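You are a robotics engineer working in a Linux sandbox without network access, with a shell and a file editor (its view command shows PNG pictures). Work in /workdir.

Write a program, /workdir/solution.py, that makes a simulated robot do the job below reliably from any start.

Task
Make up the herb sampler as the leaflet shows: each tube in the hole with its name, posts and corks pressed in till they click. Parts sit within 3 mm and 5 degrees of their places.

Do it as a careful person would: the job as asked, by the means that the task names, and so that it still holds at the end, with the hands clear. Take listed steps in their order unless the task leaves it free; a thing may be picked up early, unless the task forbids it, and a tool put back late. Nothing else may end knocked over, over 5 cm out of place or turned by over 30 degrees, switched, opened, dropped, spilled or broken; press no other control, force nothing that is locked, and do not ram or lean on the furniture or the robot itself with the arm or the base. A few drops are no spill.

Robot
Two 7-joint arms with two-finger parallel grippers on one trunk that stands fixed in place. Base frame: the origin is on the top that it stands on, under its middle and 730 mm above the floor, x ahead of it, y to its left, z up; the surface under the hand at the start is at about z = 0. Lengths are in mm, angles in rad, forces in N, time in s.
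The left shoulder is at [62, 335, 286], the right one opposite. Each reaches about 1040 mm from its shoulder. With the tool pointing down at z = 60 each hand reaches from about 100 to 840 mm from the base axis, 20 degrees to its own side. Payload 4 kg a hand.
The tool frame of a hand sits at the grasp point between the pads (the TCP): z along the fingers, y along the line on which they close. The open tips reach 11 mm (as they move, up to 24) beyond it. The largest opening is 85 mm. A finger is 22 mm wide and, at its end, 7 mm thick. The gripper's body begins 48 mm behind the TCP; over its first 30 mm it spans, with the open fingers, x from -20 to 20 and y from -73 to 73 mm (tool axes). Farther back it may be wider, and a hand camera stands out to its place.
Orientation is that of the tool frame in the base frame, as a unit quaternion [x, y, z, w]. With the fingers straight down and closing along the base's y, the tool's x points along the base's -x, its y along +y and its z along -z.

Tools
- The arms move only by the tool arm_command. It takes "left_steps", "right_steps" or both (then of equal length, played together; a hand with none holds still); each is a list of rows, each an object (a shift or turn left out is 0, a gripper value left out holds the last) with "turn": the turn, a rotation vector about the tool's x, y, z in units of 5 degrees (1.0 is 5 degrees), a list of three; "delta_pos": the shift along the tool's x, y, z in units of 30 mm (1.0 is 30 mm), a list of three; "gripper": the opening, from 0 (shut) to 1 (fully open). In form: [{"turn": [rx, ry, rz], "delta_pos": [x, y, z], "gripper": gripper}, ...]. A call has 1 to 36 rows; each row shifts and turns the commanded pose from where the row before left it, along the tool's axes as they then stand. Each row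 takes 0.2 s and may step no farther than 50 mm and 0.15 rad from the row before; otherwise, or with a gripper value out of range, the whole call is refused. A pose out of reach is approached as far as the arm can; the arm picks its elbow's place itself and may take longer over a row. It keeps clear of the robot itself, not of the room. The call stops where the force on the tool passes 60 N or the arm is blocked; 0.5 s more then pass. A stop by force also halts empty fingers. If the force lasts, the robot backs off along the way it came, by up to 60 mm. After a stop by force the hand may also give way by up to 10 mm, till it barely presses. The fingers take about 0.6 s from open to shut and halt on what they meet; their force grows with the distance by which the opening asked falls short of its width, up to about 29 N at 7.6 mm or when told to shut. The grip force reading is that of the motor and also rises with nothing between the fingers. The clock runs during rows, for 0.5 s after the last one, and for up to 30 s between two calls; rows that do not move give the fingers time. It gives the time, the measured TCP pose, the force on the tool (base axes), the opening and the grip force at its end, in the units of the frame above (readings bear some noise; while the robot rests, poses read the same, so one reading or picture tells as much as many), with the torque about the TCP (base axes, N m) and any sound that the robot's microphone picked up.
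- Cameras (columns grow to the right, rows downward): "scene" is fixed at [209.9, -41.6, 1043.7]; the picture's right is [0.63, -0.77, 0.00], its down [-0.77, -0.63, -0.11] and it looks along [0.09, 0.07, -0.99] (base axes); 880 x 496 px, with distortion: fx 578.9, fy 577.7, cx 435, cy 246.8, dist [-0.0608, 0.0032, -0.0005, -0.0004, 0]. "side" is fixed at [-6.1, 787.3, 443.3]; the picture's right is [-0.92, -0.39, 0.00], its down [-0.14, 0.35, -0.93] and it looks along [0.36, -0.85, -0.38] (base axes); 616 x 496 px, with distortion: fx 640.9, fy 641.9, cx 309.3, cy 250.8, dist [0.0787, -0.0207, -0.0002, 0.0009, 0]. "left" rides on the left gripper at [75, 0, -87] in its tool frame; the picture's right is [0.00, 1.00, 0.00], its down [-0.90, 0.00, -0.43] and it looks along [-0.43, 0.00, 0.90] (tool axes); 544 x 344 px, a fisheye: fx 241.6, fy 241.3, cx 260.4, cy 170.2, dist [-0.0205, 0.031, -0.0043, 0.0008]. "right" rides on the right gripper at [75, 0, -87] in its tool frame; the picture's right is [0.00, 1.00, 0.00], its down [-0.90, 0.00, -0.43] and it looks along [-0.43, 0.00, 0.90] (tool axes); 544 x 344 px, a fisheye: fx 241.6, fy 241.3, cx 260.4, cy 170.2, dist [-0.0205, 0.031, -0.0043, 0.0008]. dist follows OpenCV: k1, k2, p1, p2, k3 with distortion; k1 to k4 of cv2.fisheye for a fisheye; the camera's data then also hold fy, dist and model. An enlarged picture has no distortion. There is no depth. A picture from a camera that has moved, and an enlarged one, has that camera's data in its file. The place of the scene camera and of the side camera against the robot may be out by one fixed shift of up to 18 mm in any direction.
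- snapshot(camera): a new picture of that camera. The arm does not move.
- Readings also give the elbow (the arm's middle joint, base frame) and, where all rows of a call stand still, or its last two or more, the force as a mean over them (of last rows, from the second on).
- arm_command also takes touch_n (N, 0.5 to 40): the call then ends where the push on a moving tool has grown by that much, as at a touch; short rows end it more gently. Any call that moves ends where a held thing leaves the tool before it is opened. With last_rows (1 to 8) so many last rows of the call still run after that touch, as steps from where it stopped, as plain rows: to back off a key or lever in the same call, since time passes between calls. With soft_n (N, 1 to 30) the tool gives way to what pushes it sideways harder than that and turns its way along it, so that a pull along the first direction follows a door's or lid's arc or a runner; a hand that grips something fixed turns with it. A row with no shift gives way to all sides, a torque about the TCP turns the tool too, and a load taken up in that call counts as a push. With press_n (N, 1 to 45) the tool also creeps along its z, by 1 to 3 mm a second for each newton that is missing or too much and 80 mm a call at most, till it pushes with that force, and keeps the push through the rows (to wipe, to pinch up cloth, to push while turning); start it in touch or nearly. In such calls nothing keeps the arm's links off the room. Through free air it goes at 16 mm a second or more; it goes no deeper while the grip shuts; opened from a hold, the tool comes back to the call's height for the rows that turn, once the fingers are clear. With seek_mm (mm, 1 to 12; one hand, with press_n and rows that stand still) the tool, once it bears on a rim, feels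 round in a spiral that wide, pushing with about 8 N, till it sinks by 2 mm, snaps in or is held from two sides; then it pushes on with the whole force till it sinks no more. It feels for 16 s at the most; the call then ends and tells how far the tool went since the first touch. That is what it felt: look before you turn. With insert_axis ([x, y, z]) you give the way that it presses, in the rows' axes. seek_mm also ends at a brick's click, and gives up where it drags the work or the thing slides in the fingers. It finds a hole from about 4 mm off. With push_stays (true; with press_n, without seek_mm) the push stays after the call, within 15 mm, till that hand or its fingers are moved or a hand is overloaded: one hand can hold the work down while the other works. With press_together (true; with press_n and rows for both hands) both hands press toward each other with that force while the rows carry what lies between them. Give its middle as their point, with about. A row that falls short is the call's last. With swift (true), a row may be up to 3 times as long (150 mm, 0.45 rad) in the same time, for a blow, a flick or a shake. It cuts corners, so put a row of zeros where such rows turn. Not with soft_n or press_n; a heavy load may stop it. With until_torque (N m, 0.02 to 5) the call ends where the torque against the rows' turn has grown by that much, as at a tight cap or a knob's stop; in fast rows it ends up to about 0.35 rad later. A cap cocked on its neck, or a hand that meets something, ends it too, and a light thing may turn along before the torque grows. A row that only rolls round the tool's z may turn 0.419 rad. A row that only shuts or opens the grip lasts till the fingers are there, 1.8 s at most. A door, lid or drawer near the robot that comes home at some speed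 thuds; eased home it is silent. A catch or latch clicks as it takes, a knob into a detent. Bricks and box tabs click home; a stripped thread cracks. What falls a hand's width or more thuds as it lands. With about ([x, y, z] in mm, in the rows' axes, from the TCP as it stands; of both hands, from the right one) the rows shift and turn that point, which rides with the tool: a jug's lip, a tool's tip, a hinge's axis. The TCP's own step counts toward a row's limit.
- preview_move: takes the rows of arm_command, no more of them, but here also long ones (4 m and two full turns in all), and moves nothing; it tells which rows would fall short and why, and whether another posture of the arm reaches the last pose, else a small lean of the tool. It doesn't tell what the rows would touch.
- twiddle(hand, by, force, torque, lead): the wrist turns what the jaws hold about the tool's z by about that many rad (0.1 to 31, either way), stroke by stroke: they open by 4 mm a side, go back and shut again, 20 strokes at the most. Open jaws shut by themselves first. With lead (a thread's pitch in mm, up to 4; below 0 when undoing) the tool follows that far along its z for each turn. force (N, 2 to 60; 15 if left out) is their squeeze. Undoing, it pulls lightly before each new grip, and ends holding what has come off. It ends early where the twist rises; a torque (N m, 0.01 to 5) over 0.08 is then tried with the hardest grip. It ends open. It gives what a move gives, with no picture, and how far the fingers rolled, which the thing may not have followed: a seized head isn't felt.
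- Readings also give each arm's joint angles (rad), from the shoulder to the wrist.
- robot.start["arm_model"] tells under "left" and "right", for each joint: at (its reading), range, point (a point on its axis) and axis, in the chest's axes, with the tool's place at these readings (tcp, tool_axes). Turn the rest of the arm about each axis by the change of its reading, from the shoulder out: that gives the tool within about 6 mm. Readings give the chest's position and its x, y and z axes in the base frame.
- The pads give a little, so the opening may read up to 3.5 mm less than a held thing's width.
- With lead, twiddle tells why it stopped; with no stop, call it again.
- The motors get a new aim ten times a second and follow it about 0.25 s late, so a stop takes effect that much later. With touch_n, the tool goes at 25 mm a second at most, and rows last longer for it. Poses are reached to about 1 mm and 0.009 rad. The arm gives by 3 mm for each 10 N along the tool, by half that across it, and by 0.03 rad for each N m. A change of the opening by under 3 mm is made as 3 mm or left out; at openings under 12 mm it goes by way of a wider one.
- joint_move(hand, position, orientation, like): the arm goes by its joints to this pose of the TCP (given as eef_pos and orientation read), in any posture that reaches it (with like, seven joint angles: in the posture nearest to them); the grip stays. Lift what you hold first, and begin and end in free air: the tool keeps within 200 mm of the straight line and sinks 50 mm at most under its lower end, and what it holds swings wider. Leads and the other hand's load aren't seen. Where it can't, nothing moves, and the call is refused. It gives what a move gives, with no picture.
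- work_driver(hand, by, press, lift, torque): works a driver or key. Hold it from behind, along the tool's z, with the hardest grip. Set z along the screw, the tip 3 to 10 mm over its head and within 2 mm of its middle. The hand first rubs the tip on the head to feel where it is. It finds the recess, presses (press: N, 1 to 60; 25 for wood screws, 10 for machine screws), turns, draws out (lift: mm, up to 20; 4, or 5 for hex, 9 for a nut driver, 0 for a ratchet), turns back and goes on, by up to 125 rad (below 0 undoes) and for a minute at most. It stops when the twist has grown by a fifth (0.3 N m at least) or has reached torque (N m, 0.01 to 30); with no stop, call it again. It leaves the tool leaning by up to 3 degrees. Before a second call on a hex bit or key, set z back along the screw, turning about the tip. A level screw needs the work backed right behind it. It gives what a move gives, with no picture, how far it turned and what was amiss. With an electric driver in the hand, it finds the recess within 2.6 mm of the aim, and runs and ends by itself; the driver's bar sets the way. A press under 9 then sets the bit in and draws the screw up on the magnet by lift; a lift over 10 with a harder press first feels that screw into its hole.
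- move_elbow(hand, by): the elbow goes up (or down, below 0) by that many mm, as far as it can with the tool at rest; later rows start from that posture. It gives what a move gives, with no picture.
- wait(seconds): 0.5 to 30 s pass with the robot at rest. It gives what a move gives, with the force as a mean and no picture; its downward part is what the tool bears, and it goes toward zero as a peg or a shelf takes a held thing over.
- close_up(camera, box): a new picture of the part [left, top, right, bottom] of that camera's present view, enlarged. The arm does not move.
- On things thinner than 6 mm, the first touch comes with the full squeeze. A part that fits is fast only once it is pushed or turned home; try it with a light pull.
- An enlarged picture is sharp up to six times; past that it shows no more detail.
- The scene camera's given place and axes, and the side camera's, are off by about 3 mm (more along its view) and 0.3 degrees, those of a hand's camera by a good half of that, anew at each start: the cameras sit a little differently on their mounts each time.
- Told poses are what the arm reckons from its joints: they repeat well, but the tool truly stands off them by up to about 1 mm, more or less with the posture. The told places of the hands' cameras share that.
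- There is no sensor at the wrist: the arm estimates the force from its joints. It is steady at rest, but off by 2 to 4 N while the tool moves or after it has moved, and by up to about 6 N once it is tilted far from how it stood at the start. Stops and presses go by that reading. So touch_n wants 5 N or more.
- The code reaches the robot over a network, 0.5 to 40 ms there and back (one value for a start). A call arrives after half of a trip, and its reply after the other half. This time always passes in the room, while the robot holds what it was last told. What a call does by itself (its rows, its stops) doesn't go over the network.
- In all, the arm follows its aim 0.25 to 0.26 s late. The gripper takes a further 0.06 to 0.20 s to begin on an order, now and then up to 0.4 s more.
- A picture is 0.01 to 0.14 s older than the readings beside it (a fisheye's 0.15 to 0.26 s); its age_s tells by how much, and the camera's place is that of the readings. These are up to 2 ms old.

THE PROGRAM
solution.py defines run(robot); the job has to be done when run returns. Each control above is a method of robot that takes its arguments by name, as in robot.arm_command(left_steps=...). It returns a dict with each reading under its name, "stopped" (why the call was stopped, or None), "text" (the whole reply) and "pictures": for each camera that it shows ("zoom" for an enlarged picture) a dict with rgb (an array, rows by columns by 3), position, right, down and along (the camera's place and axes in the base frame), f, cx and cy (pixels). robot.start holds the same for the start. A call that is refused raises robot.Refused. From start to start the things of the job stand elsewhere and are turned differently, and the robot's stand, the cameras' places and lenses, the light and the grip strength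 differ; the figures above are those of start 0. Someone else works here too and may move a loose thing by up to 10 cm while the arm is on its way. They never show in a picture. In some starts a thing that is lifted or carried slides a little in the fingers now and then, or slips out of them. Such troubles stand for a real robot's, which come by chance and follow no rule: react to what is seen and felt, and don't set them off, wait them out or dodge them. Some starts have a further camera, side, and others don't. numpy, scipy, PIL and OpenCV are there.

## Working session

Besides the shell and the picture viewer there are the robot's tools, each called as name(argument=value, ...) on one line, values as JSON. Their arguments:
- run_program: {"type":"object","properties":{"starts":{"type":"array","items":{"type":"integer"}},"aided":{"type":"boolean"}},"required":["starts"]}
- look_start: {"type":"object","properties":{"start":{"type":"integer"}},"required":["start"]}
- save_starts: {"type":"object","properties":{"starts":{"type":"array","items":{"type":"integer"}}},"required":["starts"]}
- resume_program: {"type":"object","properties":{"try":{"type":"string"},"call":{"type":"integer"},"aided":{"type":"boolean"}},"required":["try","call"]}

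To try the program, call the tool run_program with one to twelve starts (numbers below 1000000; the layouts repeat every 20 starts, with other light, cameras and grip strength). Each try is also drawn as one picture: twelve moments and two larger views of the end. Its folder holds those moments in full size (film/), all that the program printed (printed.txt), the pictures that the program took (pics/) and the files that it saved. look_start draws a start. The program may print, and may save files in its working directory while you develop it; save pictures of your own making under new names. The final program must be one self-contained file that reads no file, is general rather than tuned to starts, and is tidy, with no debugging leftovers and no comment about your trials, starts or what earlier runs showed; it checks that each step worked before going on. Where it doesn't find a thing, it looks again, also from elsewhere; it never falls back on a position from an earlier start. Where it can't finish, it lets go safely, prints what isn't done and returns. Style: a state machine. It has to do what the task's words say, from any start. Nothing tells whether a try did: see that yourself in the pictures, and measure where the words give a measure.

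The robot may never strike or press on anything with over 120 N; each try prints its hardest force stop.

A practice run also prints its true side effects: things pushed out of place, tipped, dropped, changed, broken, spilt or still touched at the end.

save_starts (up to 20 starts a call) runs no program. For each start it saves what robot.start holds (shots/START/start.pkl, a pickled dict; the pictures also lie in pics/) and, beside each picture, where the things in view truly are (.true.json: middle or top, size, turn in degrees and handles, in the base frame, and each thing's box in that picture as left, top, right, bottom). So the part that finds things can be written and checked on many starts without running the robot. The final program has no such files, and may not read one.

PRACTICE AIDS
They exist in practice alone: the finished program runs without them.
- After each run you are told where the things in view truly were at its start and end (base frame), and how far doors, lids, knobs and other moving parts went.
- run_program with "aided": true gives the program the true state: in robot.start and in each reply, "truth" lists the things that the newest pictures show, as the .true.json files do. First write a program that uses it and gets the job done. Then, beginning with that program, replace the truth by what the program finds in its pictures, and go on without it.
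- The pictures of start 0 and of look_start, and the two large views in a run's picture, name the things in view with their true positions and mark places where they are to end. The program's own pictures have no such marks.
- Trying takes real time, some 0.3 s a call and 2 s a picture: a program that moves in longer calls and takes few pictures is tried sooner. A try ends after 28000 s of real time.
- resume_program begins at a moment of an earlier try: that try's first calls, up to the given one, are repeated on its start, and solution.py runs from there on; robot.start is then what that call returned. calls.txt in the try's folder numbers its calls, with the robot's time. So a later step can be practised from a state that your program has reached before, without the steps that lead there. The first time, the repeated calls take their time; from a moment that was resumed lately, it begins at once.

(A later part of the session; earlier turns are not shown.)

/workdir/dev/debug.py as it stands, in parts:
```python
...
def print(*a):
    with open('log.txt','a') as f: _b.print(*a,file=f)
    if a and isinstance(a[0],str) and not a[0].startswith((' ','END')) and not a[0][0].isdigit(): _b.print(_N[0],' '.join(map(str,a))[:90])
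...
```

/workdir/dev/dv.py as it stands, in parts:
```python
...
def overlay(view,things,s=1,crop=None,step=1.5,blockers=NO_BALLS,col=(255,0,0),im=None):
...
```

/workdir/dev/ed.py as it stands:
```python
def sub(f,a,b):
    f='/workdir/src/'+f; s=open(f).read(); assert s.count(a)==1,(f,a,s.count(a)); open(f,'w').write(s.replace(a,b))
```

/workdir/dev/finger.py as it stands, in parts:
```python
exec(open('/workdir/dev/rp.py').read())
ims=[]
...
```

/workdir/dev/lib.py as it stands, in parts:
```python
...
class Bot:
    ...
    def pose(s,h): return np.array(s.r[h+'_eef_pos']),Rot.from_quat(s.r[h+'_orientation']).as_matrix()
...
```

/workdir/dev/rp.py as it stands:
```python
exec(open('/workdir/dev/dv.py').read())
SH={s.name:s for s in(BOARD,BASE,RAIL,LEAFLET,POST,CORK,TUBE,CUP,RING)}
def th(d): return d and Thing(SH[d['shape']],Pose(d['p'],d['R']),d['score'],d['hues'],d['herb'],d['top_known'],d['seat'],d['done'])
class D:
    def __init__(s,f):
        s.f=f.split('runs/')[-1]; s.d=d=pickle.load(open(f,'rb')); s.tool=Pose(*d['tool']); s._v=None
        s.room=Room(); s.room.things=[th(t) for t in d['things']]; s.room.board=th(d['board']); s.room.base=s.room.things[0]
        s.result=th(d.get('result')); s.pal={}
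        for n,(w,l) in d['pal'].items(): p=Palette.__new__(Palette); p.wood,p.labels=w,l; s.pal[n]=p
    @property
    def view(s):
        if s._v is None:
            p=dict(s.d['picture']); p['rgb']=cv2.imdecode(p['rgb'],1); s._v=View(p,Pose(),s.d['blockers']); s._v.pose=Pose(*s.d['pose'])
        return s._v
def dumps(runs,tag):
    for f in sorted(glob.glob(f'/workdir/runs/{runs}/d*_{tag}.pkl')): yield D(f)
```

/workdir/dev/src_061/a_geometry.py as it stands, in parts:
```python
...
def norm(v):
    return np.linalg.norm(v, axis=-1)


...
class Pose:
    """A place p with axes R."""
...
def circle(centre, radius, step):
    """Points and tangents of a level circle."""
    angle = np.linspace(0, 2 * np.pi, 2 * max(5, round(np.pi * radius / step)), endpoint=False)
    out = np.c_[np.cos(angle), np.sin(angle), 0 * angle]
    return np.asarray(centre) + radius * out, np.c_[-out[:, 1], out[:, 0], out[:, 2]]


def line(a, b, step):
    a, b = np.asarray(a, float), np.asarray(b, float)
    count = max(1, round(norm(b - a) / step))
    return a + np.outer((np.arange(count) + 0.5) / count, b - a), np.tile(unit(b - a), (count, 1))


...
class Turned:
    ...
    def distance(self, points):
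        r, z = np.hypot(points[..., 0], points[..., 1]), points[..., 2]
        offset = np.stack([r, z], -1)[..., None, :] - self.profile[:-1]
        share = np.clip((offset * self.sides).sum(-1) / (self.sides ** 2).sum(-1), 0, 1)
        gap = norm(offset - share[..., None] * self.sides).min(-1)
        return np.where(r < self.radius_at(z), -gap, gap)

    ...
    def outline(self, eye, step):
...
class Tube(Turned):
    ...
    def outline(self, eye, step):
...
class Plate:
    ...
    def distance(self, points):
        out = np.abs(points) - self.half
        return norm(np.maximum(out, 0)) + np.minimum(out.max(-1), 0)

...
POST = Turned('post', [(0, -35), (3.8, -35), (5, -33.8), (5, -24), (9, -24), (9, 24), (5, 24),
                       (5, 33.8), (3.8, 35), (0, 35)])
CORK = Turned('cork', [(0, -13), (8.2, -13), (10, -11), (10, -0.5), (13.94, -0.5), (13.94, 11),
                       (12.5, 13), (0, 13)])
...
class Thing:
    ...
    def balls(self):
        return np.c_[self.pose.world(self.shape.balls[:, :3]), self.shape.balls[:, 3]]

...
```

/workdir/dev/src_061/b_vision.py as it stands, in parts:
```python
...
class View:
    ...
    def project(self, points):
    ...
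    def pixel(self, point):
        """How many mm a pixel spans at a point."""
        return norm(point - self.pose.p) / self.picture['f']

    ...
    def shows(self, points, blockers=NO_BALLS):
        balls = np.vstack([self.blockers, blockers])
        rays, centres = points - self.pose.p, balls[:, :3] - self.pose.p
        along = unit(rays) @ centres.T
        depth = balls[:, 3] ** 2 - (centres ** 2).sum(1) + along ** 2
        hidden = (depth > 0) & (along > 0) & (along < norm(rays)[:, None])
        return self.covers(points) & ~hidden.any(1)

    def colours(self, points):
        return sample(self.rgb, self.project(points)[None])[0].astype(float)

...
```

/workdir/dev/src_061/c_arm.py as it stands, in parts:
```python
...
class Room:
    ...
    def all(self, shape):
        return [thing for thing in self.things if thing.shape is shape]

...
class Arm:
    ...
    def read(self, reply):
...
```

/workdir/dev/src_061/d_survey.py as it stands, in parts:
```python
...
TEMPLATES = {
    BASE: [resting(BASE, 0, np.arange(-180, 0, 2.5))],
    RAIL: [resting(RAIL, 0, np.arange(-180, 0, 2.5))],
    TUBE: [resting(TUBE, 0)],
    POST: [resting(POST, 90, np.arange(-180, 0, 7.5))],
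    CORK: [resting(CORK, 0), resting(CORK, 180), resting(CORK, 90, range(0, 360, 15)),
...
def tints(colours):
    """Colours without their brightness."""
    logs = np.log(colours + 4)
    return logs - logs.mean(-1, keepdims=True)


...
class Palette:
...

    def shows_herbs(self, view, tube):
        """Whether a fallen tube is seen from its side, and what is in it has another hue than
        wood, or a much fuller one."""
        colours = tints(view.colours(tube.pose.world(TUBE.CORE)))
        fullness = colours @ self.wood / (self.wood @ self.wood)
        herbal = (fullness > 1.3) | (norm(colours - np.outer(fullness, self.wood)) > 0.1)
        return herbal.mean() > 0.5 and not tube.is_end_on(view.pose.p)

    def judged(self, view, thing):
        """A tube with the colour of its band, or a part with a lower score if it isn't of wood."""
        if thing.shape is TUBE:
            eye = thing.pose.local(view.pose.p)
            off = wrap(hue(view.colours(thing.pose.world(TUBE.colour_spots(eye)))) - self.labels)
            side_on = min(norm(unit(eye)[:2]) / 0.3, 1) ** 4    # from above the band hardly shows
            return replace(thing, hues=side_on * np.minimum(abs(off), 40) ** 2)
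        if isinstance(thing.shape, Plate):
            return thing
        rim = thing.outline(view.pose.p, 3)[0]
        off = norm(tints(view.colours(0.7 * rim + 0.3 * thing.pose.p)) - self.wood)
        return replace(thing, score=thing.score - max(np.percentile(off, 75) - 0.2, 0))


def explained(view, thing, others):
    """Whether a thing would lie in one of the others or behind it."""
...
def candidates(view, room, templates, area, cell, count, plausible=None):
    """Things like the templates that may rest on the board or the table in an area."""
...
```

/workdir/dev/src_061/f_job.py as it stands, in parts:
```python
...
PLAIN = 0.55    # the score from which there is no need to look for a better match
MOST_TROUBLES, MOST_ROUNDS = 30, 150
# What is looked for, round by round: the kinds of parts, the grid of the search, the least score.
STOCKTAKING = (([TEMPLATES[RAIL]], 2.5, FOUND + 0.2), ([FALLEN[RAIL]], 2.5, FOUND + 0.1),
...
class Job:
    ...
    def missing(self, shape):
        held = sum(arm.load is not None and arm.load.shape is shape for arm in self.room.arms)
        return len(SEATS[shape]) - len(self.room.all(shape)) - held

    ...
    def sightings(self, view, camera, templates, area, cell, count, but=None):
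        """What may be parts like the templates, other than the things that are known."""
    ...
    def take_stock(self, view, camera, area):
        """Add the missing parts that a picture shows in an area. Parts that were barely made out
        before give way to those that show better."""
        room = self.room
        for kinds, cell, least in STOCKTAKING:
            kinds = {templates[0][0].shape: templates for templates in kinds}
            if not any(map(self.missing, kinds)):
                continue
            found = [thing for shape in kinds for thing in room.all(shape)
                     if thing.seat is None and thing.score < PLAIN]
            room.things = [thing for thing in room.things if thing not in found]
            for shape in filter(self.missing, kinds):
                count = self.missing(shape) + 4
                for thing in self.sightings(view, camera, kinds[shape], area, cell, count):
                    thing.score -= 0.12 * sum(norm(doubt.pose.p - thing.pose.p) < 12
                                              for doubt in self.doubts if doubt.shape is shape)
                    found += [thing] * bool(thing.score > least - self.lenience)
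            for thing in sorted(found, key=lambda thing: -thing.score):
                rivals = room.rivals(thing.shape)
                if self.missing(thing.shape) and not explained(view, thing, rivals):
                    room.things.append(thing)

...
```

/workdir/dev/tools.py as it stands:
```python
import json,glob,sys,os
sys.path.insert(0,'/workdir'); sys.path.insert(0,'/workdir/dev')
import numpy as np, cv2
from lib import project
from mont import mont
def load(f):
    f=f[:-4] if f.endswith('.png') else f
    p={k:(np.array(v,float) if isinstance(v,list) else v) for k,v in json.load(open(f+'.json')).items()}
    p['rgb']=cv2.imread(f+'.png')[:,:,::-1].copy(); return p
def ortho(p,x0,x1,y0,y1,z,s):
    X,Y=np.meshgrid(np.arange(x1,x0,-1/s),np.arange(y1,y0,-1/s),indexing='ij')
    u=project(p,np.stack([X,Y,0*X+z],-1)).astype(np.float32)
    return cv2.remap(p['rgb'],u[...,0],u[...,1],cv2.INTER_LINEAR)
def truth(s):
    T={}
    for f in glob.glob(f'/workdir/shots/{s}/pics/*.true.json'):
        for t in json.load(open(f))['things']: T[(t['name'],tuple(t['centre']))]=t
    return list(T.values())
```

```bash
cd /workdir && cat > dev/mkset.py <<'E'
exec(open('/workdir/dev/rp.py').read())
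cv2.setNumThreads(1)
part=int(sys.argv[1]); out=[]
runs=[r for r in sorted(glob.glob('/workdir/runs/0[3-6]*')) if glob.glob(r+'/d*_stock.pkl')][part::2]
rng=np.random.default_rng(0)
for r in runs:
    fs=sorted(glob.glob(r+'/d*_stock.pkl')); 
    pick=[fs[0]]+(list(rng.choice(fs[1:],min(len(fs)-1,4),replace=False)) if len(fs)>1 else [])
    if '062_start911' in r: pick+=[r+'/d021_stock.pkl',r+'/d022_stock.pkl',r+'/d003_stock.pkl']
    for f in pick:
        try:
            d=D(f); v=d.view; cam,area=d.d['args']; pal=d.pal[cam]
        except Exception as e: print(f,repr(e)); continue
        room=d.room; others=[t for t in room.things if t.shape not in (POST,CORK) or t.seat is not None]
        for shape in (POST,CORK):
            ok=lambda t: not explained(v,t,others)
            try: cs=list(filter(ok,candidates(v,room,TEMPLATES[shape],area,1.2,4 if shape is POST else 7,ok)))
            except Exception as e: print(f,repr(e)); continue
            for t in cs:
                if t.score<0.3: continue
                u=v.project(t.pose.p); rr=48/v.pixel(t.pose.p)
                crop=cv2.resize(cv2.getRectSubPix(overlay(v,[t],s=1,step=3) if 0 else v.rgb[:,:,::-1].copy(),(int(2*rr),int(2*rr)),(float(u[0]),float(u[1]))),(150,150))
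                P=t.outline(v.pose.p,3)[0]
                for q in (v.project(P)-u)/int(2*rr)*150+75: cv2.circle(crop,(int(q[0]*16),int(q[1]*16)),8,(255,0,0),-1,cv2.LINE_AA,4)
                known=[o for o in room.things if o.shape is shape and o.seat is None and norm((o.pose.p-t.pose.p)[:2])<4]
                out.append(dict(f=f,cam=cam,shape=shape.name,p=t.pose.p,R=t.pose.R,raw=t.score,judged=pal.judged(v,t).score,crop=crop,known=known[0].score if known else 0,wood=pal.wood,
                   cols={k:v.colours(k*P+(1-k)*t.pose.p) for k in (0.3,0.5,0.7,0.85)},pixel=v.pixel(t.pose.p)))
    print(r,len(out),flush=True)
pickle.dump(out,open(f'/workdir/dev/set{part}.pkl','wb'))
E
(OMP_NUM_THREADS=1 python3 dev/mkset.py 0 > /tmp/m0.log 2>&1 &) ; OMP_NUM_THREADS=1 timeout 570 python3 dev/mkset.py 1 > /tmp/m1.log 2>&1; tail -3 /tmp/m0.log /tmp/m1.log
```

```text
tail: option used in invalid context -- 3
```

```bash
cd /workdir && sleep 20; tail -n 3 /tmp/m0.log; tail -n 3 /tmp/m1.log; ls -la dev/set*.pkl; pgrep -f mkset
```

```text
/workdir/runs/051_start612 1766
/workdir/runs/051_start66 1884
/workdir/runs/052_start66 1988
/workdir/runs/050_start9 1272
/workdir/runs/051_start54 1421
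/workdir/runs/051_start62 1554
17357ls: cannot access 'dev/set*.pkl': No such file or directory
```

```bash
cd /workdir && sed -i 's/    print(r,len(out),flush=True)/    print(r,len(out),flush=True); pickle.dump(out,open(f"\/workdir\/dev\/set{part}.pkl","wb"))/' dev/mkset.py && sed -i 's/^rng=np.random.default_rng(0)/rng=np.random.default_rng(0); runs=runs[::-1]/' dev/mkset.py && (OMP_NUM_THREADS=1 nohup python3 dev/mkset.py 1 > /tmp/m1.log 2>&1 &); sleep 560; tail -n 2 /tmp/m0.log; tail -n 2 /tmp/m1.log
```

```text
/workdir/runs/060_start929 3011
/workdir/runs/062_start919 3111
/workdir/runs/050_start9 1722
/workdir/runs/050_start565 1808
```

```bash
cd /workdir && cat > /tmp/t3.py <<'E'
exec(open('/workdir/dev/dv.py').read())
S=sum((pickle.load(open(f'/workdir/dev/set{k}.pkl','rb')) for k in (0,1)),[])
print(len(S))
for s in S:
    off=norm(tints(s['cols'][0.7])-s['wood']); s['o']=np.percentile(off,[25,50,75,90])
for sh in ('post','cork'):
  for cam in ('scene','hand'):
    X_=[s for s in S if s['shape']==sh and (s['cam']=='scene')==(cam=='scene')]
    for name,sel in (('known>.55',lambda s:s['known']>.55),('unknown raw>.4',lambda s:s['known']==0 and s['raw']>.4)):
        x=[s for s in X_ if sel(s)]
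        if not x: continue
        o=np.array([s['o'] for s in x]); print(sh,cam,name,len(x),'raw',np.percentile([s['raw'] for s in x],[5,50,95,100]),'o75',np.percentile(o[:,2],[1,5,25,50,75,95,99]),'o50',np.percentile(o[:,1],[5,50,95,99]))
E
python3 /tmp/t3.py
```

```text
4947
post scene known>.55 133 raw [0.58 0.71 0.81 0.82] o75 [0.08 0.09 0.12 0.14 0.16 0.19 0.23] o50 [0.07 0.1  0.17 0.19]
post scene unknown raw>.4 423 raw [0.42 0.48 0.55 0.6 ] o75 [0.11 0.29 0.34 0.36 0.38 0.43 0.44] o50 [0.27 0.35 0.41 0.42]
post hand known>.55 17 raw [0.44 0.63 0.71 0.73] o75 [0.13 0.14 0.15 0.15 0.19 0.21 0.21] o50 [0.09 0.13 0.17 0.19]
post hand unknown raw>.4 20 raw [0.4  0.43 0.6  0.72] o75 [0.07 0.08 0.13 0.15 0.29 0.37 0.37] o50 [0.07 0.12 0.36 0.36]
cork scene known>.55 1637 raw [0.33 0.58 0.78 0.82] o75 [0.02 0.02 0.03 0.04 0.05 0.1  0.15] o50 [0.01 0.02 0.09 0.12]
cork scene unknown raw>.4 1361 raw [0.42 0.51 0.62 0.68] o75 [0.02 0.02 0.03 0.04 0.25 0.38 0.43] o50 [0.01 0.03 0.33 0.37]
cork hand known>.55 169 raw [0.32 0.59 0.82 0.87] o75 [0.04 0.04 0.05 0.06 0.07 0.11 0.18] o50 [0.03 0.05 0.09 0.15]
cork hand unknown raw>.4 190 raw [0.41 0.48 0.6  0.8 ] o75 [0.04 0.05 0.06 0.07 0.13 0.3  0.36] o50 [0.03 0.05 0.28 0.33]
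```

```bash
cd /workdir && cat > /tmp/t4.py <<'E'
exec(open('/workdir/dev/dv.py').read())
S=sum((pickle.load(open(f'/workdir/dev/set{k}.pkl','rb')) for k in (0,1)),[])
im=np.full((800,1400,3),255,np.uint8)
u=np.array([1,0,-1])/2**.5; w=np.array([1,-2,1])/6**.5
for s in S:
    if s['raw']<.36: continue
    t=np.median(tints(s['cols'][0.5]),0)-s['wood']; s['t']=t
    x=700+int(1500*t@u); y=(200 if s['cam']=='scene' else 600)-int(1500*t@w)
    col={('post',True):(0,0,255),('post',False):(200,200,255),('cork',True):(255,0,0),('cork',False):(255,210,180)}[s['shape'],s['known']>.55]
    cv2.circle(im,(x,y),2,col,-1)
for x in np.arange(-.4,.41,.1): cv2.line(im,(700+int(1500*x),0),(700+int(1500*x),800),(180,180,180),1)
cv2.imwrite('/workdir/pics/a.png',im)
for sh in('post','cork'):
  for cam in (True,False):
    T=np.array([s['t'] for s in S if s['raw']>.5 and s['shape']==sh and s['known']>.55 and (s['cam']=='scene')==cam]); print(sh,cam,len(T),np.median(T,0),T.std(0))
print(np.percentile([norm(s['wood']) for s in S],[0,5,50,95,100]))
E
python3 /tmp/t4.py
```

```text
post True 135 [ 0.05  0.01 -0.06] [0.02 0.01 0.02]
post False 14 [ 0.07  0.02 -0.08] [0.02 0.01 0.02]
cork True 926 [ 0.01  0.   -0.01] [0.02 0.01 0.03]
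cork False 112 [ 0.03  0.01 -0.04] [0.01 0.01 0.01]
[0.32 0.35 0.48 0.55 0.56]
```

View /workdir/pics/a.png

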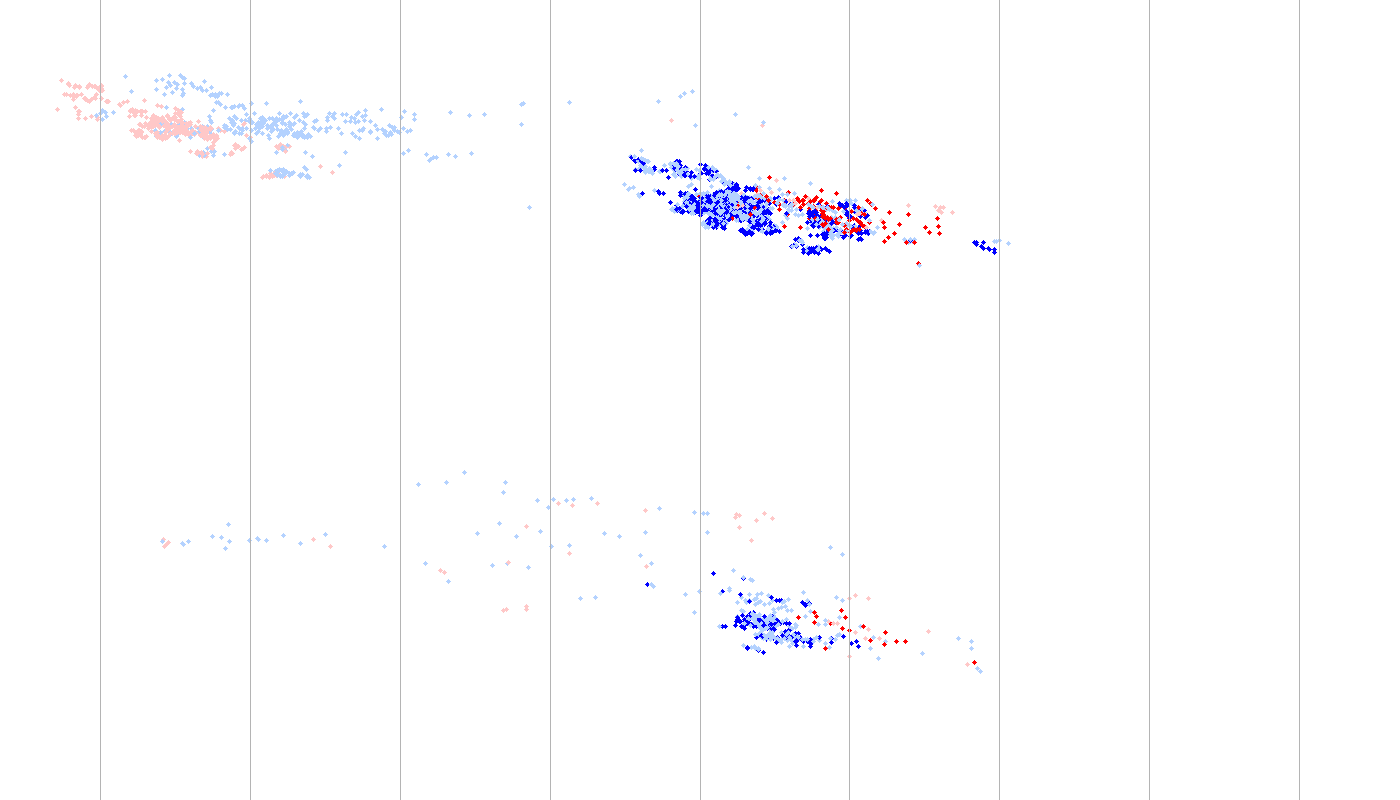

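```bash
cd /workdir && cat > /tmp/t5.py <<'E'
exec(open('/workdir/dev/dv.py').read())
S=sum((pickle.load(open(f'/workdir/dev/set{k}.pkl','rb')) for k in (0,1)),[])
for s in S:
    off=norm(tints(s['cols'][0.7])-1.15*s['wood']); s['o']=np.percentile(off,75); s['new']=s['raw']-2*max(s['o']-.15,0)
for sh in ('post','cork'):
  for cam in ('scene','hand'):
    X_=[s for s in S if s['shape']==sh and (s['cam']=='scene')==(cam=='scene')]
    x=[s for s in X_ if s['known']>.55]; print(sh,cam,len(x),np.percentile([s['o'] for s in x],[1,50,90,95,99,100]))
def show(L,name,cols=10):
    ims=[]
    for s in L:
        c=s['crop'].copy(); cv2.putText(c,'%.2f %.2f k%.2f'%(s['raw'],s['new'],s['known']),(2,12),0,.4,(0,255,0),1); cv2.putText(c,s['f'].split('/')[-2][-12:].replace('start','')+s['f'].split('/')[-1][:4]+s['cam'][0],(2,146),0,.4,(0,255,255),1); ims.append(c)
    while len(ims)%cols: ims.append(np.zeros_like(ims[0]))
    cv2.imwrite(name,np.vstack([np.hstack(ims[i:i+cols]) for i in range(0,len(ims),cols)]))
L=[s for s in S if s['shape']=='post' and s['new']>.3 and s['new']<.6]; L.sort(key=lambda s:-s['new']); print(len(L), np.histogram([s['new'] for s in L],np.arange(.3,.61,.03))[0])
show(L[:70],'/workdir/pics/a.png')
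E
python3 /tmp/t5.py; tail -n 1 /tmp/m1.log
```

```text
post scene 138 [0.03 0.08 0.13 0.14 0.16 0.17]
post hand 17 [0.07 0.1  0.14 0.14 0.15 0.15]
cork scene 1670 [0.03 0.06 0.09 0.11 0.14 0.17]
cork hand 169 [0.02 0.04 0.06 0.07 0.17 0.25]
95 [17  9  9 11 12  4  5  8 11  9]
/workdir/runs/044_start612 1922
```

View /workdir/pics/a.png

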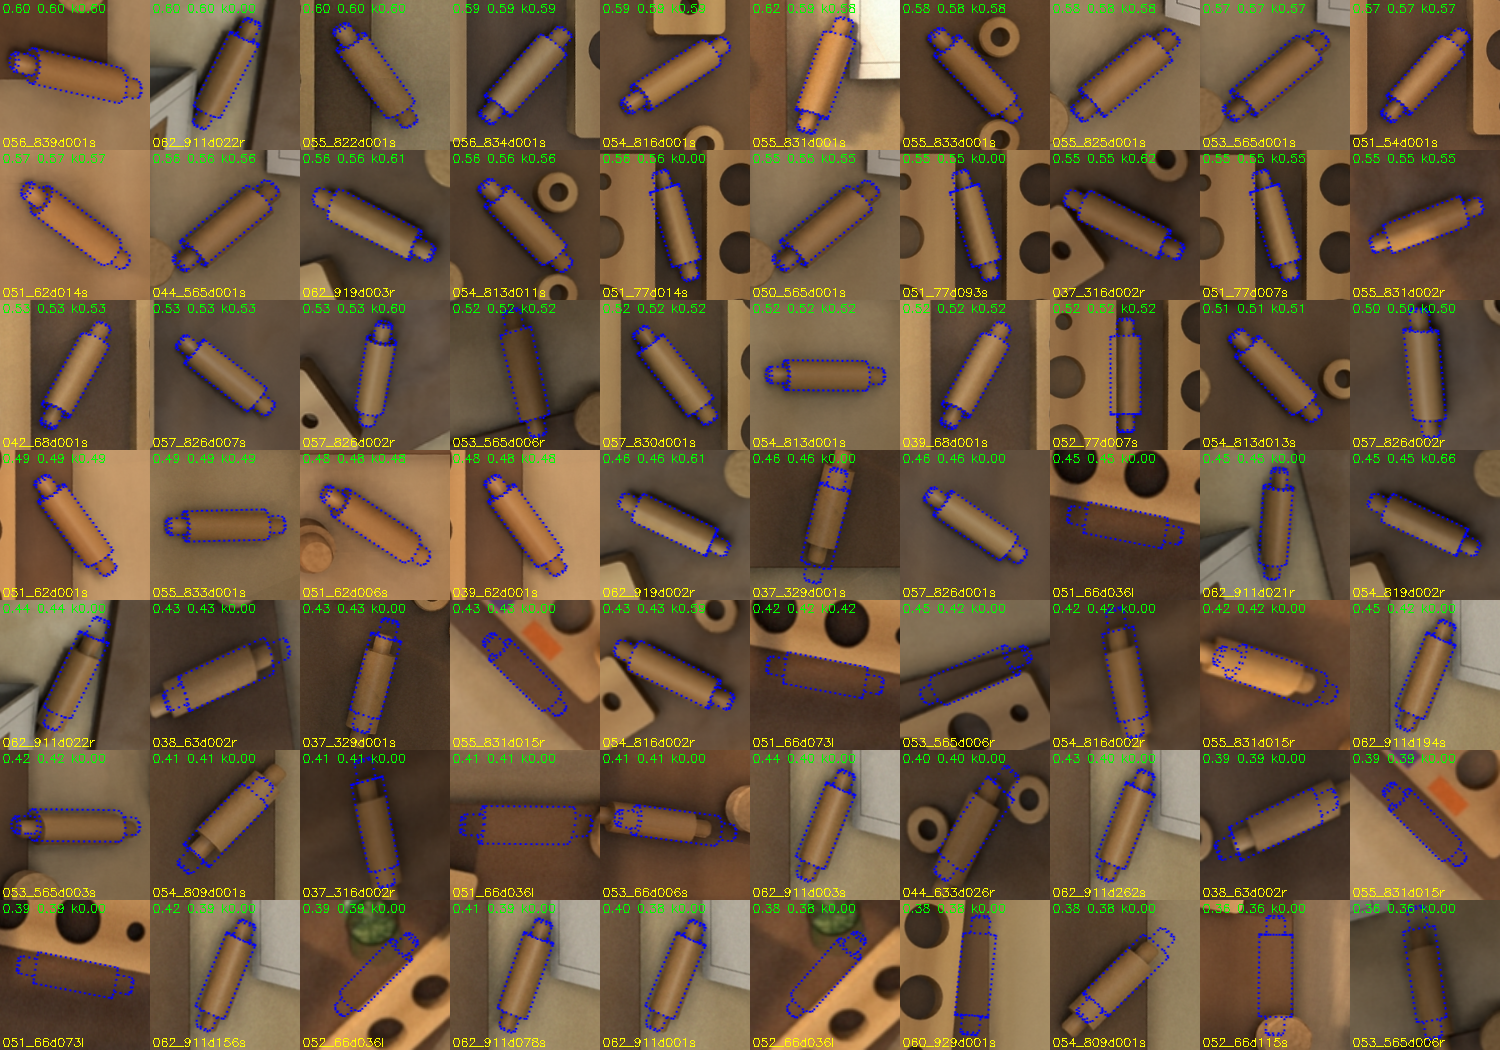

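```bash
cd /workdir && pkill -f mkset; cat > /tmp/t6.py <<'E'
exec(open('/workdir/dev/rp.py').read())
R=[]
for tag in ('seen','seat'):
    for f in sorted(glob.glob(f'/workdir/runs/0[3-6]*/d*_{tag}.pkl')):
        try: d=D(f)
        except Exception as e: continue
        t=d.result
        if not t or t.shape not in (POST,CORK): continue
        v=d.view; pal=d.pal[d.d['arm']]
        rim=t.outline(v.pose.p,3)[0]; T=tints(v.colours(.7*rim+.3*t.pose.p))
        old=max(np.percentile(norm(T-pal.wood),75)-.2,0); o=np.percentile(norm(T-1.15*pal.wood),75)
        u=v.project(t.pose.p); rr=48/v.pixel(t.pose.p)
        crop=cv2.resize(cv2.getRectSubPix(v.rgb[:,:,::-1].copy(),(int(2*rr),int(2*rr)),(float(u[0]),float(u[1]))),(150,150),interpolation=cv2.INTER_AREA)
        for q in (v.project(rim)-u)/int(2*rr)*150+75: cv2.circle(crop,(int(q[0]*16),int(q[1]*16)),8,(255,0,0),-1,cv2.LINE_AA,4)
        R.append(dict(f=f,tag=tag,shape=t.shape.name,raw=t.score+old,old=t.score,o=o,crop=crop))
pickle.dump(R,open('/workdir/dev/seen.pkl','wb'))
for tag in ('seen','seat'):
  for sh in ('post','cork'):
    x=[r for r in R if r['tag']==tag and r['shape']==sh]
    g=[r for r in x if r['old']>.5]
    print(tag,sh,len(x),len(g),g and np.percentile([r['o'] for r in g],[5,50,90,95,99,100]), x and np.percentile([r['old'] for r in x],[1,5,10,25,50,90]))
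E
python3 /tmp/t6.py
cat > /tmp/t7.py <<'E'
exec(open('/workdir/dev/dv.py').read())
S=sum((pickle.load(open(f'/workdir/dev/set{k}.pkl','rb')) for k in (0,1)),[])
by={}
for s in S:
    off=norm(tints(s['cols'][0.7])-1.15*s['wood']); s['o']=np.percentile(off,75); s['new']=s['raw']-2*max(s['o']-.15,0); by.setdefault(s['f'],[]).append(s)
out=[]
for f,L in by.items():
    P=[s for s in L if s['shape']=='post' and s['new']>.36]; P.sort(key=lambda s:-s['new']); kept=[]
    for p in P:
        if any(norm(p['p']-k['p'])<25 for k in kept): continue
        kept.append(p); tp=Thing(POST,Pose(p['p'],p['R']))
        cs=[c for c in L if c['shape']=='cork' and (tp.distance(Thing(CORK,Pose(c['p'],c['R'])).balls()[:,:3])<CORK.balls[:,3]-6).any()]
        if cs: c=max(cs,key=lambda c:c['new']); out.append((round(c['new']-p['new'],2),round(p['new'],2),round(c['new'],2),f.split('runs/')[1],p['cam']))
for o in sorted(out)[::-1][:22]: print(o)
print(len(out))
E
python3 /tmp/t7.py
```

```text
seen post 743 548 [0.05 0.1  0.2  0.25 0.34 0.35] [0.12 0.33 0.39 0.41 0.7  0.8 ]
seen cork 612 603 [0.03 0.06 0.12 0.15 0.2  0.27] [0.23 0.59 0.61 0.64 0.67 0.74]
seat post 0 0 [] []
seat cork 0 0 [] []
(np.float64(0.36), np.float64(0.36), np.float64(0.73), '052_start66/d115_stock.pkl', 'scene')
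(np.float64(0.06), np.float64(0.4), np.float64(0.45), '062_start911/d262_stock.pkl', 'scene')
(np.float64(0.06), np.float64(0.39), np.float64(0.45), '062_start911/d156_stock.pkl', 'scene')
(np.float64(0.05), np.float64(0.5), np.float64(0.55), '057_start826/d002_stock.pkl', 'right')
(np.float64(0.05), np.float64(0.39), np.float64(0.43), '062_start911/d078_stock.pkl', 'scene')
(np.float64(0.03), np.float64(0.45), np.float64(0.48), '062_start911/d021_stock.pkl', 'right')
(np.float64(0.02), np.float64(0.42), np.float64(0.44), '062_start911/d194_stock.pkl', 'scene')
(np.float64(0.02), np.float64(0.4), np.float64(0.42), '062_start911/d003_stock.pkl', 'scene')
(np.float64(0.02), np.float64(0.38), np.float64(0.41), '062_start911/d001_stock.pkl', 'scene')
(np.float64(-0.0), np.float64(0.53), np.float64(0.52), '057_start826/d002_stock.pkl', 'right')
(np.float64(-0.0), np.float64(0.45), np.float64(0.44), '054_start819/d002_stock.pkl', 'right')
(np.float64(-0.01), np.float64(0.46), np.float64(0.46), '062_start919/d002_stock.pkl', 'right')
(np.float64(-0.01), np.float64(0.43), np.float64(0.41), '054_start816/d002_stock.pkl', 'right')
(np.float64(-0.03), np.float64(0.42), np.float64(0.39), '053_start565/d003_stock.pkl', 'scene')
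(np.float64(-0.09), np.float64(0.6), np.float64(0.51), '062_start911/d022_stock.pkl', 'right')
(np.float64(-0.1), np.float64(0.52), np.float64(0.42), '053_start565/d006_stock.pkl', 'right')
(np.float64(-0.11), np.float64(0.55), np.float64(0.44), '055_start831/d002_stock.pkl', 'right')
(np.float64(-0.11), np.float64(0.55), np.float64(0.44), '037_start316/d002_stock.pkl', 'right')
(np.float64(-0.12), np.float64(0.49), np.float64(0.36), '055_start833/d001_stock.pkl', 'scene')
(np.float64(-0.12), np.float64(0.41), np.float64(0.29), '051_start66/d036_stock.pkl', 'left')
(np.float64(-0.13), np.float64(0.56), np.float64(0.43), '062_start919/d003_stock.pkl', 'right')
(np.float64(-0.14), np.float64(0.48), np.float64(0.35), '051_start62/d006_stock.pkl', 'scene')
97
```

```bash
cd /workdir && cat > /tmp/t8.py <<'E'
exec(open('/workdir/dev/dv.py').read())
R=pickle.load(open('/workdir/dev/seen.pkl','rb'))
def show(L,name,cols=10):
    ims=[]
    for s in L:
        c=s['crop'].copy(); cv2.putText(c,'%.2f %.2f o%.2f'%(s['raw'],s['old'],s['o']),(2,12),0,.4,(0,255,0),1); cv2.putText(c,s['f'].split('/')[-2][-12:].replace('start','')+s['f'].split('/')[-1][:4],(2,146),0,.4,(0,255,255),1); ims.append(c)
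    while len(ims)%cols: ims.append(np.zeros_like(ims[0]))
    cv2.imwrite(name,np.vstack([np.hstack(ims[i:i+cols]) for i in range(0,len(ims),cols)]))
def thin(L,n=2):
    c={}; out=[]
    for s in L:
        k=s['f'].split('/')[-2]; c[k]=c.get(k,0)+1
        if c[k]<=n: out.append(s)
    return out
A=thin(sorted([r for r in R if r['old']>.47 and r['o']>.17],key=lambda r:-r['o']))[:40]
B=thin(sorted([r for r in R if .3<r['old']<.5 ],key=lambda r:-r['old']),3)[:30]
print(len(A),len(B))
A+= [dict(A[0],crop=np.zeros((150,150,3),np.uint8))]*(-len(A)%10)
show(A+B,'/workdir/pics/a.png')
E
python3 /tmp/t8.py
```

```text
40 25
```

View /workdir/pics/a.png

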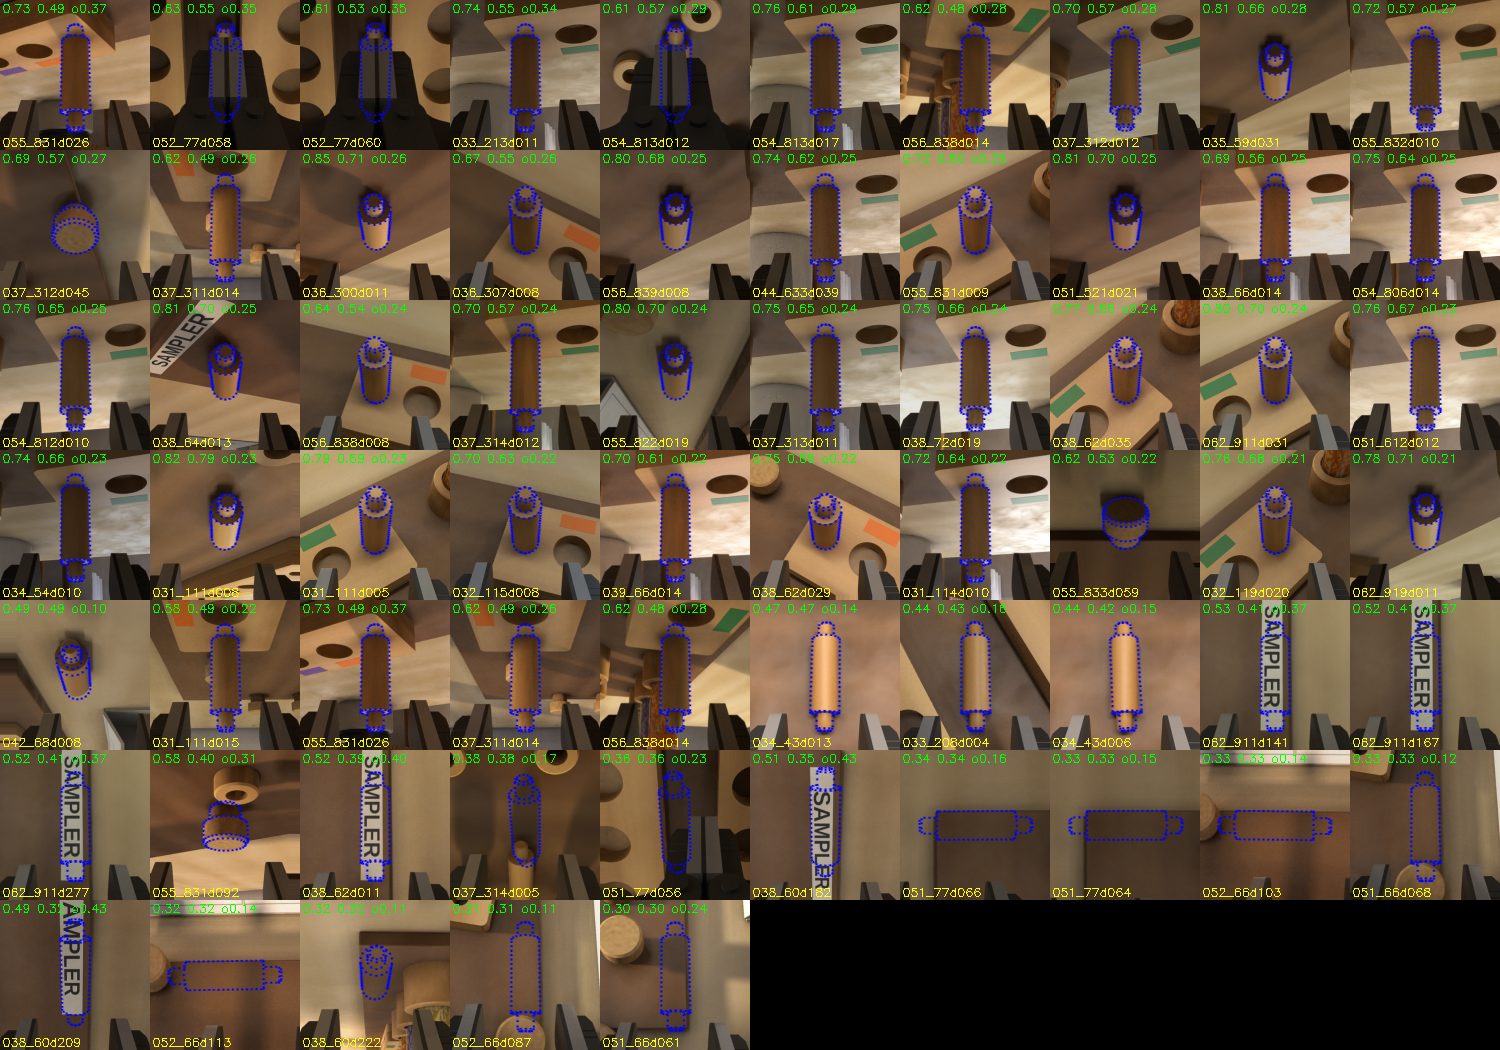

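```bash
cd /workdir && sed -i "s/raw=t.score+old,old=t.score,o=o,crop=crop/raw=t.score+old,old=t.score,o=o,crop=crop,T=T,wood=pal.wood,ok=v.shows(.7*rim+.3*t.pose.p)/" /tmp/t6.py && python3 /tmp/t6.py >/dev/null; cat > /tmp/t9.py <<'E'
exec(open('/workdir/dev/dv.py').read())
R=pickle.load(open('/workdir/dev/seen.pkl','rb'))
S=sum((pickle.load(open(f'/workdir/dev/set{k}.pkl','rb')) for k in (0,1)),[])
def off(T,w,lo=1.1,hi=1.8):
    return np.percentile(norm(T-np.outer(np.clip(T@w/(w@w),lo,hi),w)),75)
for r in R: r['o']=off(r['T'][r['ok']],r['wood']) if r['ok'].any() else 0
for s in S: s['o']=off(tints(s['cols'][0.7]),s['wood'])
q=[50,90,95,99,100]
for sh in('post','cork'):
    print('seen',sh,np.percentile([r['o'] for r in R if r['shape']==sh and r['raw']>.56],q))
    for cam in ('scene','hand'):
        X_=[s for s in S if s['shape']==sh and (s['cam']=='scene')==(cam=='scene')]
        print(' stock',cam,np.percentile([s['o'] for s in X_ if s['known']>.55],q), 'unknown hist',np.histogram([s['o'] for s in X_ if s['known']==0 and s['raw']>.38],np.arange(0,.5,.04))[0])
for r in R: r['old']=r['raw']-2*max(r['o']-.12,0)
for s in S: s['old']=s['raw']-2*max(s['o']-.12,0)
exec(open('/tmp/t8.py').read().split("def show")[1].join(['def show','']).split('A=thin')[0])
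A=thin(sorted([r for r in R if r['raw']>.5 and r['o']>.11],key=lambda r:-r['o']),1)[:30]
B=thin(sorted([s for s in S if s['shape']=='cork' and .4<s['old'] and s['known']==0 and (s['o']>.08)],key=lambda r:-r['old']),1)[:30]
A+= [dict(A[0],crop=np.zeros((150,150,3),np.uint8))]*(-len(A)%10)
show(A+B,'/workdir/pics/a.png')
E
python3 /tmp/t9.py
```

```text
seen post [0.02 0.05 0.07 0.17 0.31]
 stock scene [0.01 0.03 0.03 0.04 0.06] unknown hist [ 12   2   0   0   0   0   0   5  34 107 243  29]
 stock hand [0.02 0.03 0.04 0.04 0.04] unknown hist [10  5  2  2  4  2  0  0  1  5  4  0]
seen cork [0.02 0.04 0.06 0.1  0.13]
 stock scene [0.04 0.06 0.08 0.11 0.13] unknown hist [512 542  90   3   3   1   1  22  45 115 175  34]
 stock hand [0.02 0.04 0.04 0.14 0.23] unknown hist [151  21  11   2  10   5   3   0   7  13   4   0]
```

View /workdir/pics/a.png

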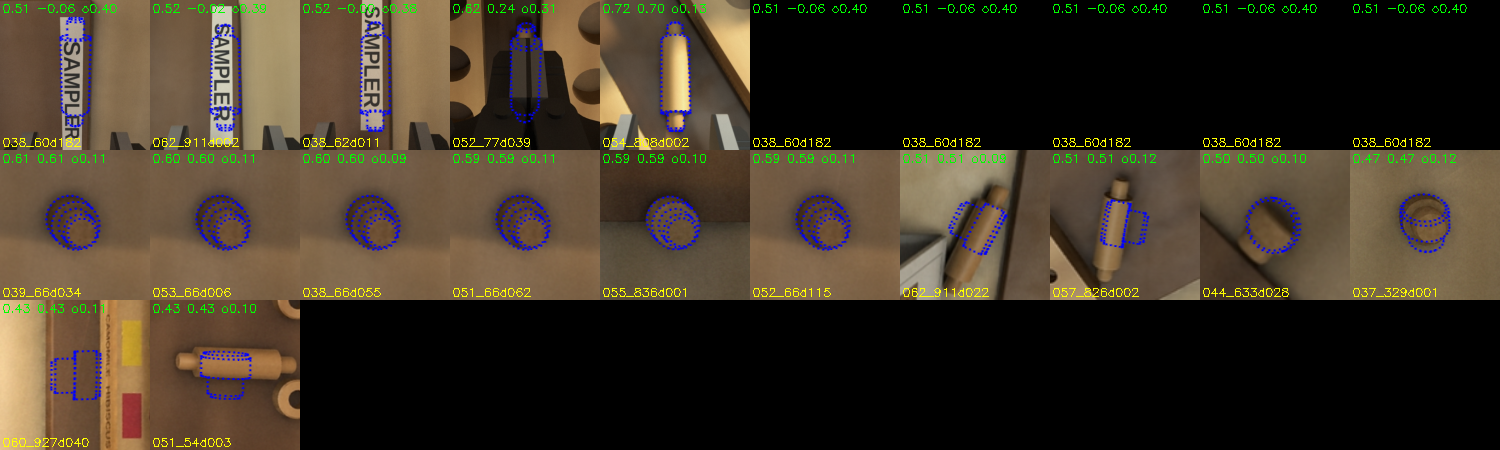

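```bash
cd /workdir && cat > /tmp/t10.py <<'E'
exec(open('/workdir/dev/rp.py').read())
ims=[]
for f in ('052_start77/d039','052_start77/d058','054_start813/d012'):
    d=D(f'/workdir/runs/{f}_seen.pkl'); t=d.result; v=d.view; pal=d.pal[d.d['arm']]
    rim=t.outline(v.pose.p,3)[0]; P=.7*rim+.3*t.pose.p; ok=v.shows(P); C=v.colours(P)
    print(f,ok.sum(),len(ok),np.percentile(C[ok].mean(1),[10,25,50,75,90]))
    im=v.rgb[:,:,::-1].copy()
    for q,o in zip(v.project(P),ok): cv2.circle(im,(int(q[0]),int(q[1])),2,(0,255,0) if o else (0,0,255),-1)
    ims.append(cv2.resize(im,(450,int(450*im.shape[0]/im.shape[1]))))
h=max(i.shape[0] for i in ims)
cv2.imwrite('/workdir/pics/a.png',np.hstack([cv2.copyMakeBorder(i,0,h-i.shape[0],0,0,0) for i in ims]))
E
python3 /tmp/t10.py; grep -n "def look" -A22 src/c_arm.py; grep -n "def hand_balls" -A22 src/*.py | cut -d- -f3-; grep -n "^HOVER" src/*.py
```

```text
052_start77/d039 2 92 [51.07 52.17 54.   55.83 56.93]
052_start77/d058 1 92 [21. 21. 21. 21. 21.]
054_start813/d012 9 92 [21.8  45.67 72.33 83.33 96.27]
486:    def look(self, things=(), margin=10.0):
487-        """An enlarged picture of things and of margin mm around them, or else the whole view."""
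488-        self.read(self.robot.wait(seconds=0.5))
489-        lens = View(self.lens, self.pose @ self.lens_pose.inverse())
490-        if len(things):
491-            points = np.vstack([thing.outline(lens.pose.p, 5)[0] for thing in things])
492-            picture = enlarged(self.robot, self.name, lens, points, margin)
493-        else:
494-            picture = self.robot.snapshot(camera=self.name)['pictures'][self.name]
495-        balls = self.balls()
496-        return View(picture, self.pose @ self.mount_error @ self.pose.inverse(),
497-                    balls[norm(balls[:, :3] - lens.pose.p) > 45])
src/c_arm.py:37:def hand_balls(opening):
    """Fingers, body, camera and wrist as balls (x, y, z, radius) in the tool's axes."""
    y, tip = opening / 2, fingertip(opening)
    side = [(x, y + 3.5, tip - back, 3.5) for x in (-8.5, 0, 8.5) for back in (2.5, 9, 16, 23, 30)]
    for sign in (-1, 1):
        side += [(4 * sign, y + 10.5, tip - back, 3.5) for back in (11, 17, 24, 31)]
        side += [(11 * sign, y + 8, tip - 45, 9), (5 * sign, y + 23, tip - 52, 11),
                 (11 * sign, y / 2 + 10, tip / 2 - 61, 9)]
    side += [(0, y / 2 + 42, tip / 2 - 64, 15), (0, 55, -80, 17), (0, 20, -72, 24),
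             (48, 24, -175, 33)]
    middle = [(81, 0, -100, 27), (55, 0, -125, 20)] + [(0, 0, -z, 48) for z in range(112, 320, 33)]
    return np.vstack([side, np.array(side) * [1, -1, 1, 1], middle])


def carried(balls, places, axes):
    """The balls for each of many tool poses."""
    centres = places[:, None] + balls[:, :3] @ axes.transpose(0, 2, 1)
    return np.dstack([centres, np.tile(balls[:, 3], (len(places), 1))])


def stacked(poses):
    return np.array([pose.p for pose in poses]), np.array([pose.R for pose in poses])

src/e_plan.py:30:HOVER = 60.0
```

View /workdir/pics/a.png

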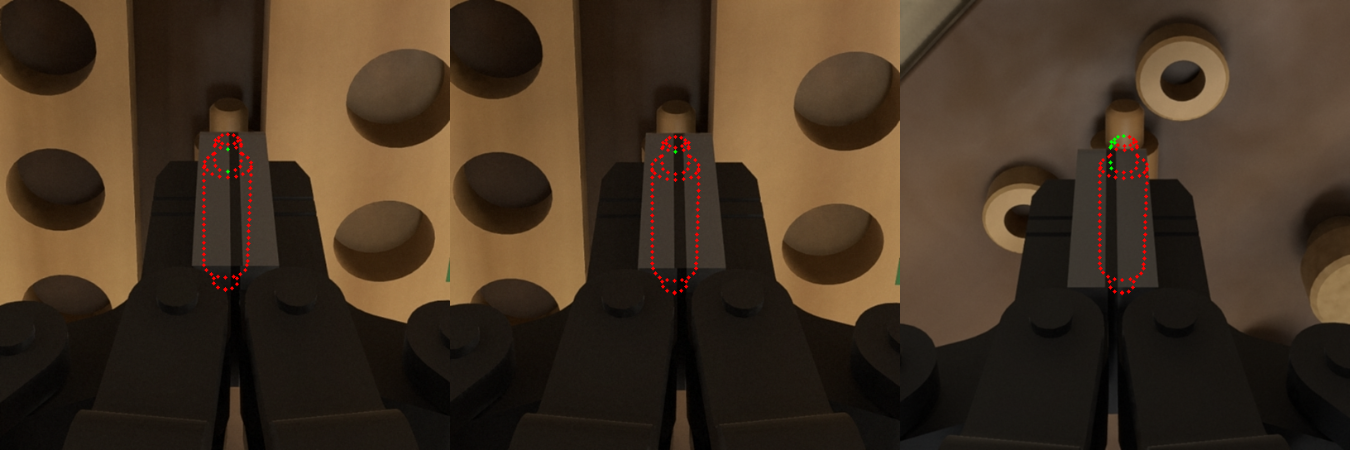

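```bash
cd /workdir && cat > /tmp/e1.py <<'E'
exec(open('dev/ed.py').read())
sub('d_survey.py','''    def shows_herbs(self, view, tube):
''','''    def fullness(self, colours):
        return colours @ self.wood / (self.wood @ self.wood)

    def shows_herbs(self, view, tube):
''')
sub('d_survey.py','''        fullness = colours @ self.wood / (self.wood @ self.wood)
        herbal''','''        fullness = self.fullness(colours)
        herbal''')
sub('d_survey.py','''        """A tube with the colour of its band, or a part with a lower score if it isn't of wood."""
''','''        """A tube with the colour of its band, or a part with a lower score if it isn't of wood.
        A round part's colour is fuller than the base's, and more so in the shade."""
''')
sub('d_survey.py','''        rim = thing.outline(view.pose.p, 3)[0]
        off = norm(tints(view.colours(0.7 * rim + 0.3 * thing.pose.p)) - self.wood)
        return replace(thing, score=thing.score - max(np.percentile(off, 75) - 0.2, 0))
''','''        spots = 0.7 * thing.outline(view.pose.p, 3)[0] + 0.3 * thing.pose.p
        colours = tints(view.colours(spots))
        off = norm(colours - np.outer(np.clip(self.fullness(colours), 1.1, 1.8), self.wood))
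        off = np.percentile(off * view.shows(spots), 75)
        return replace(thing, score=thing.score - 2 * max(off - 0.1, 0))
''')
sub('f_job.py','''            if not any(map(self.missing, kinds)):
                continue
            found = [thing for shape in kinds for thing in room.all(shape)
                     if thing.seat is None and thing.score < PLAIN]
            room.things = [thing for thing in room.things if thing not in found]
            for shape in filter(self.missing, kinds):
                count = self.missing(shape) + 4
                for thing in self.sightings(view, camera, kinds[shape], area, cell, count):
                    thing.score -= 0.12 * sum(norm(doubt.pose.p - thing.pose.p) < 12
                                              for doubt in self.doubts if doubt.shape is shape)
''','''            wanted = list(filter(self.missing, kinds))
            if not wanted:
                continue
            found = [thing for shape in kinds for thing in room.all(shape)
                     if thing.seat is None and thing.score < PLAIN]
            room.things = [thing for thing in room.things if thing not in found]
            for shape in wanted:
                count = self.missing(shape) + 4
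                for thing in self.sightings(view, camera, kinds[shape], area, cell, count):
                    thing.score += POST_CREDIT * (shape is POST) - 0.12 * sum(
                        doubt.distance(thing.pose.p) < 4
                        for doubt in self.doubts if doubt.shape is shape)
''')
sub('f_job.py','''MOST_TROUBLES, MOST_ROUNDS = 30, 150
''','''POST_CREDIT = 0.08    # a post's long outline matches by chance less often than a cork's
MOST_TROUBLES, MOST_ROUNDS = 30, 150
''')
E
python3 /tmp/e1.py; awk 'length>100' src/*.py; cat > /tmp/t11.py <<'E'
exec(open('/workdir/dev/dv.py').read())
S=sum((pickle.load(open(f'/workdir/dev/set{k}.pkl','rb')) for k in (0,1)),[])
def off(T,w,lo=1.1,hi=1.8):
    return np.percentile(norm(T-np.outer(np.clip(T@w/(w@w),lo,hi),w)),75)
for s in S: s['o']=off(tints(s['cols'][0.7]),s['wood']); s['old']=s['raw']-2*max(s['o']-.1,0)
exec(open('/tmp/t8.py').read().split("def show")[1].join(['def show','']).split('A=thin')[0])
P=[s for s in S if s['shape']=='post']
B=[s for s in P if .33<s['old']<.47 and not any(o['f']==s['f'] and o['old']>s['old'] and norm(o['p']-s['p'])<30 for o in P)]
B=thin(sorted(B,key=lambda r:-r['old']),4)[:50]
show(B,'/workdir/pics/a.png')
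E
python3 /tmp/t11.py
```

```text
(no output)
```

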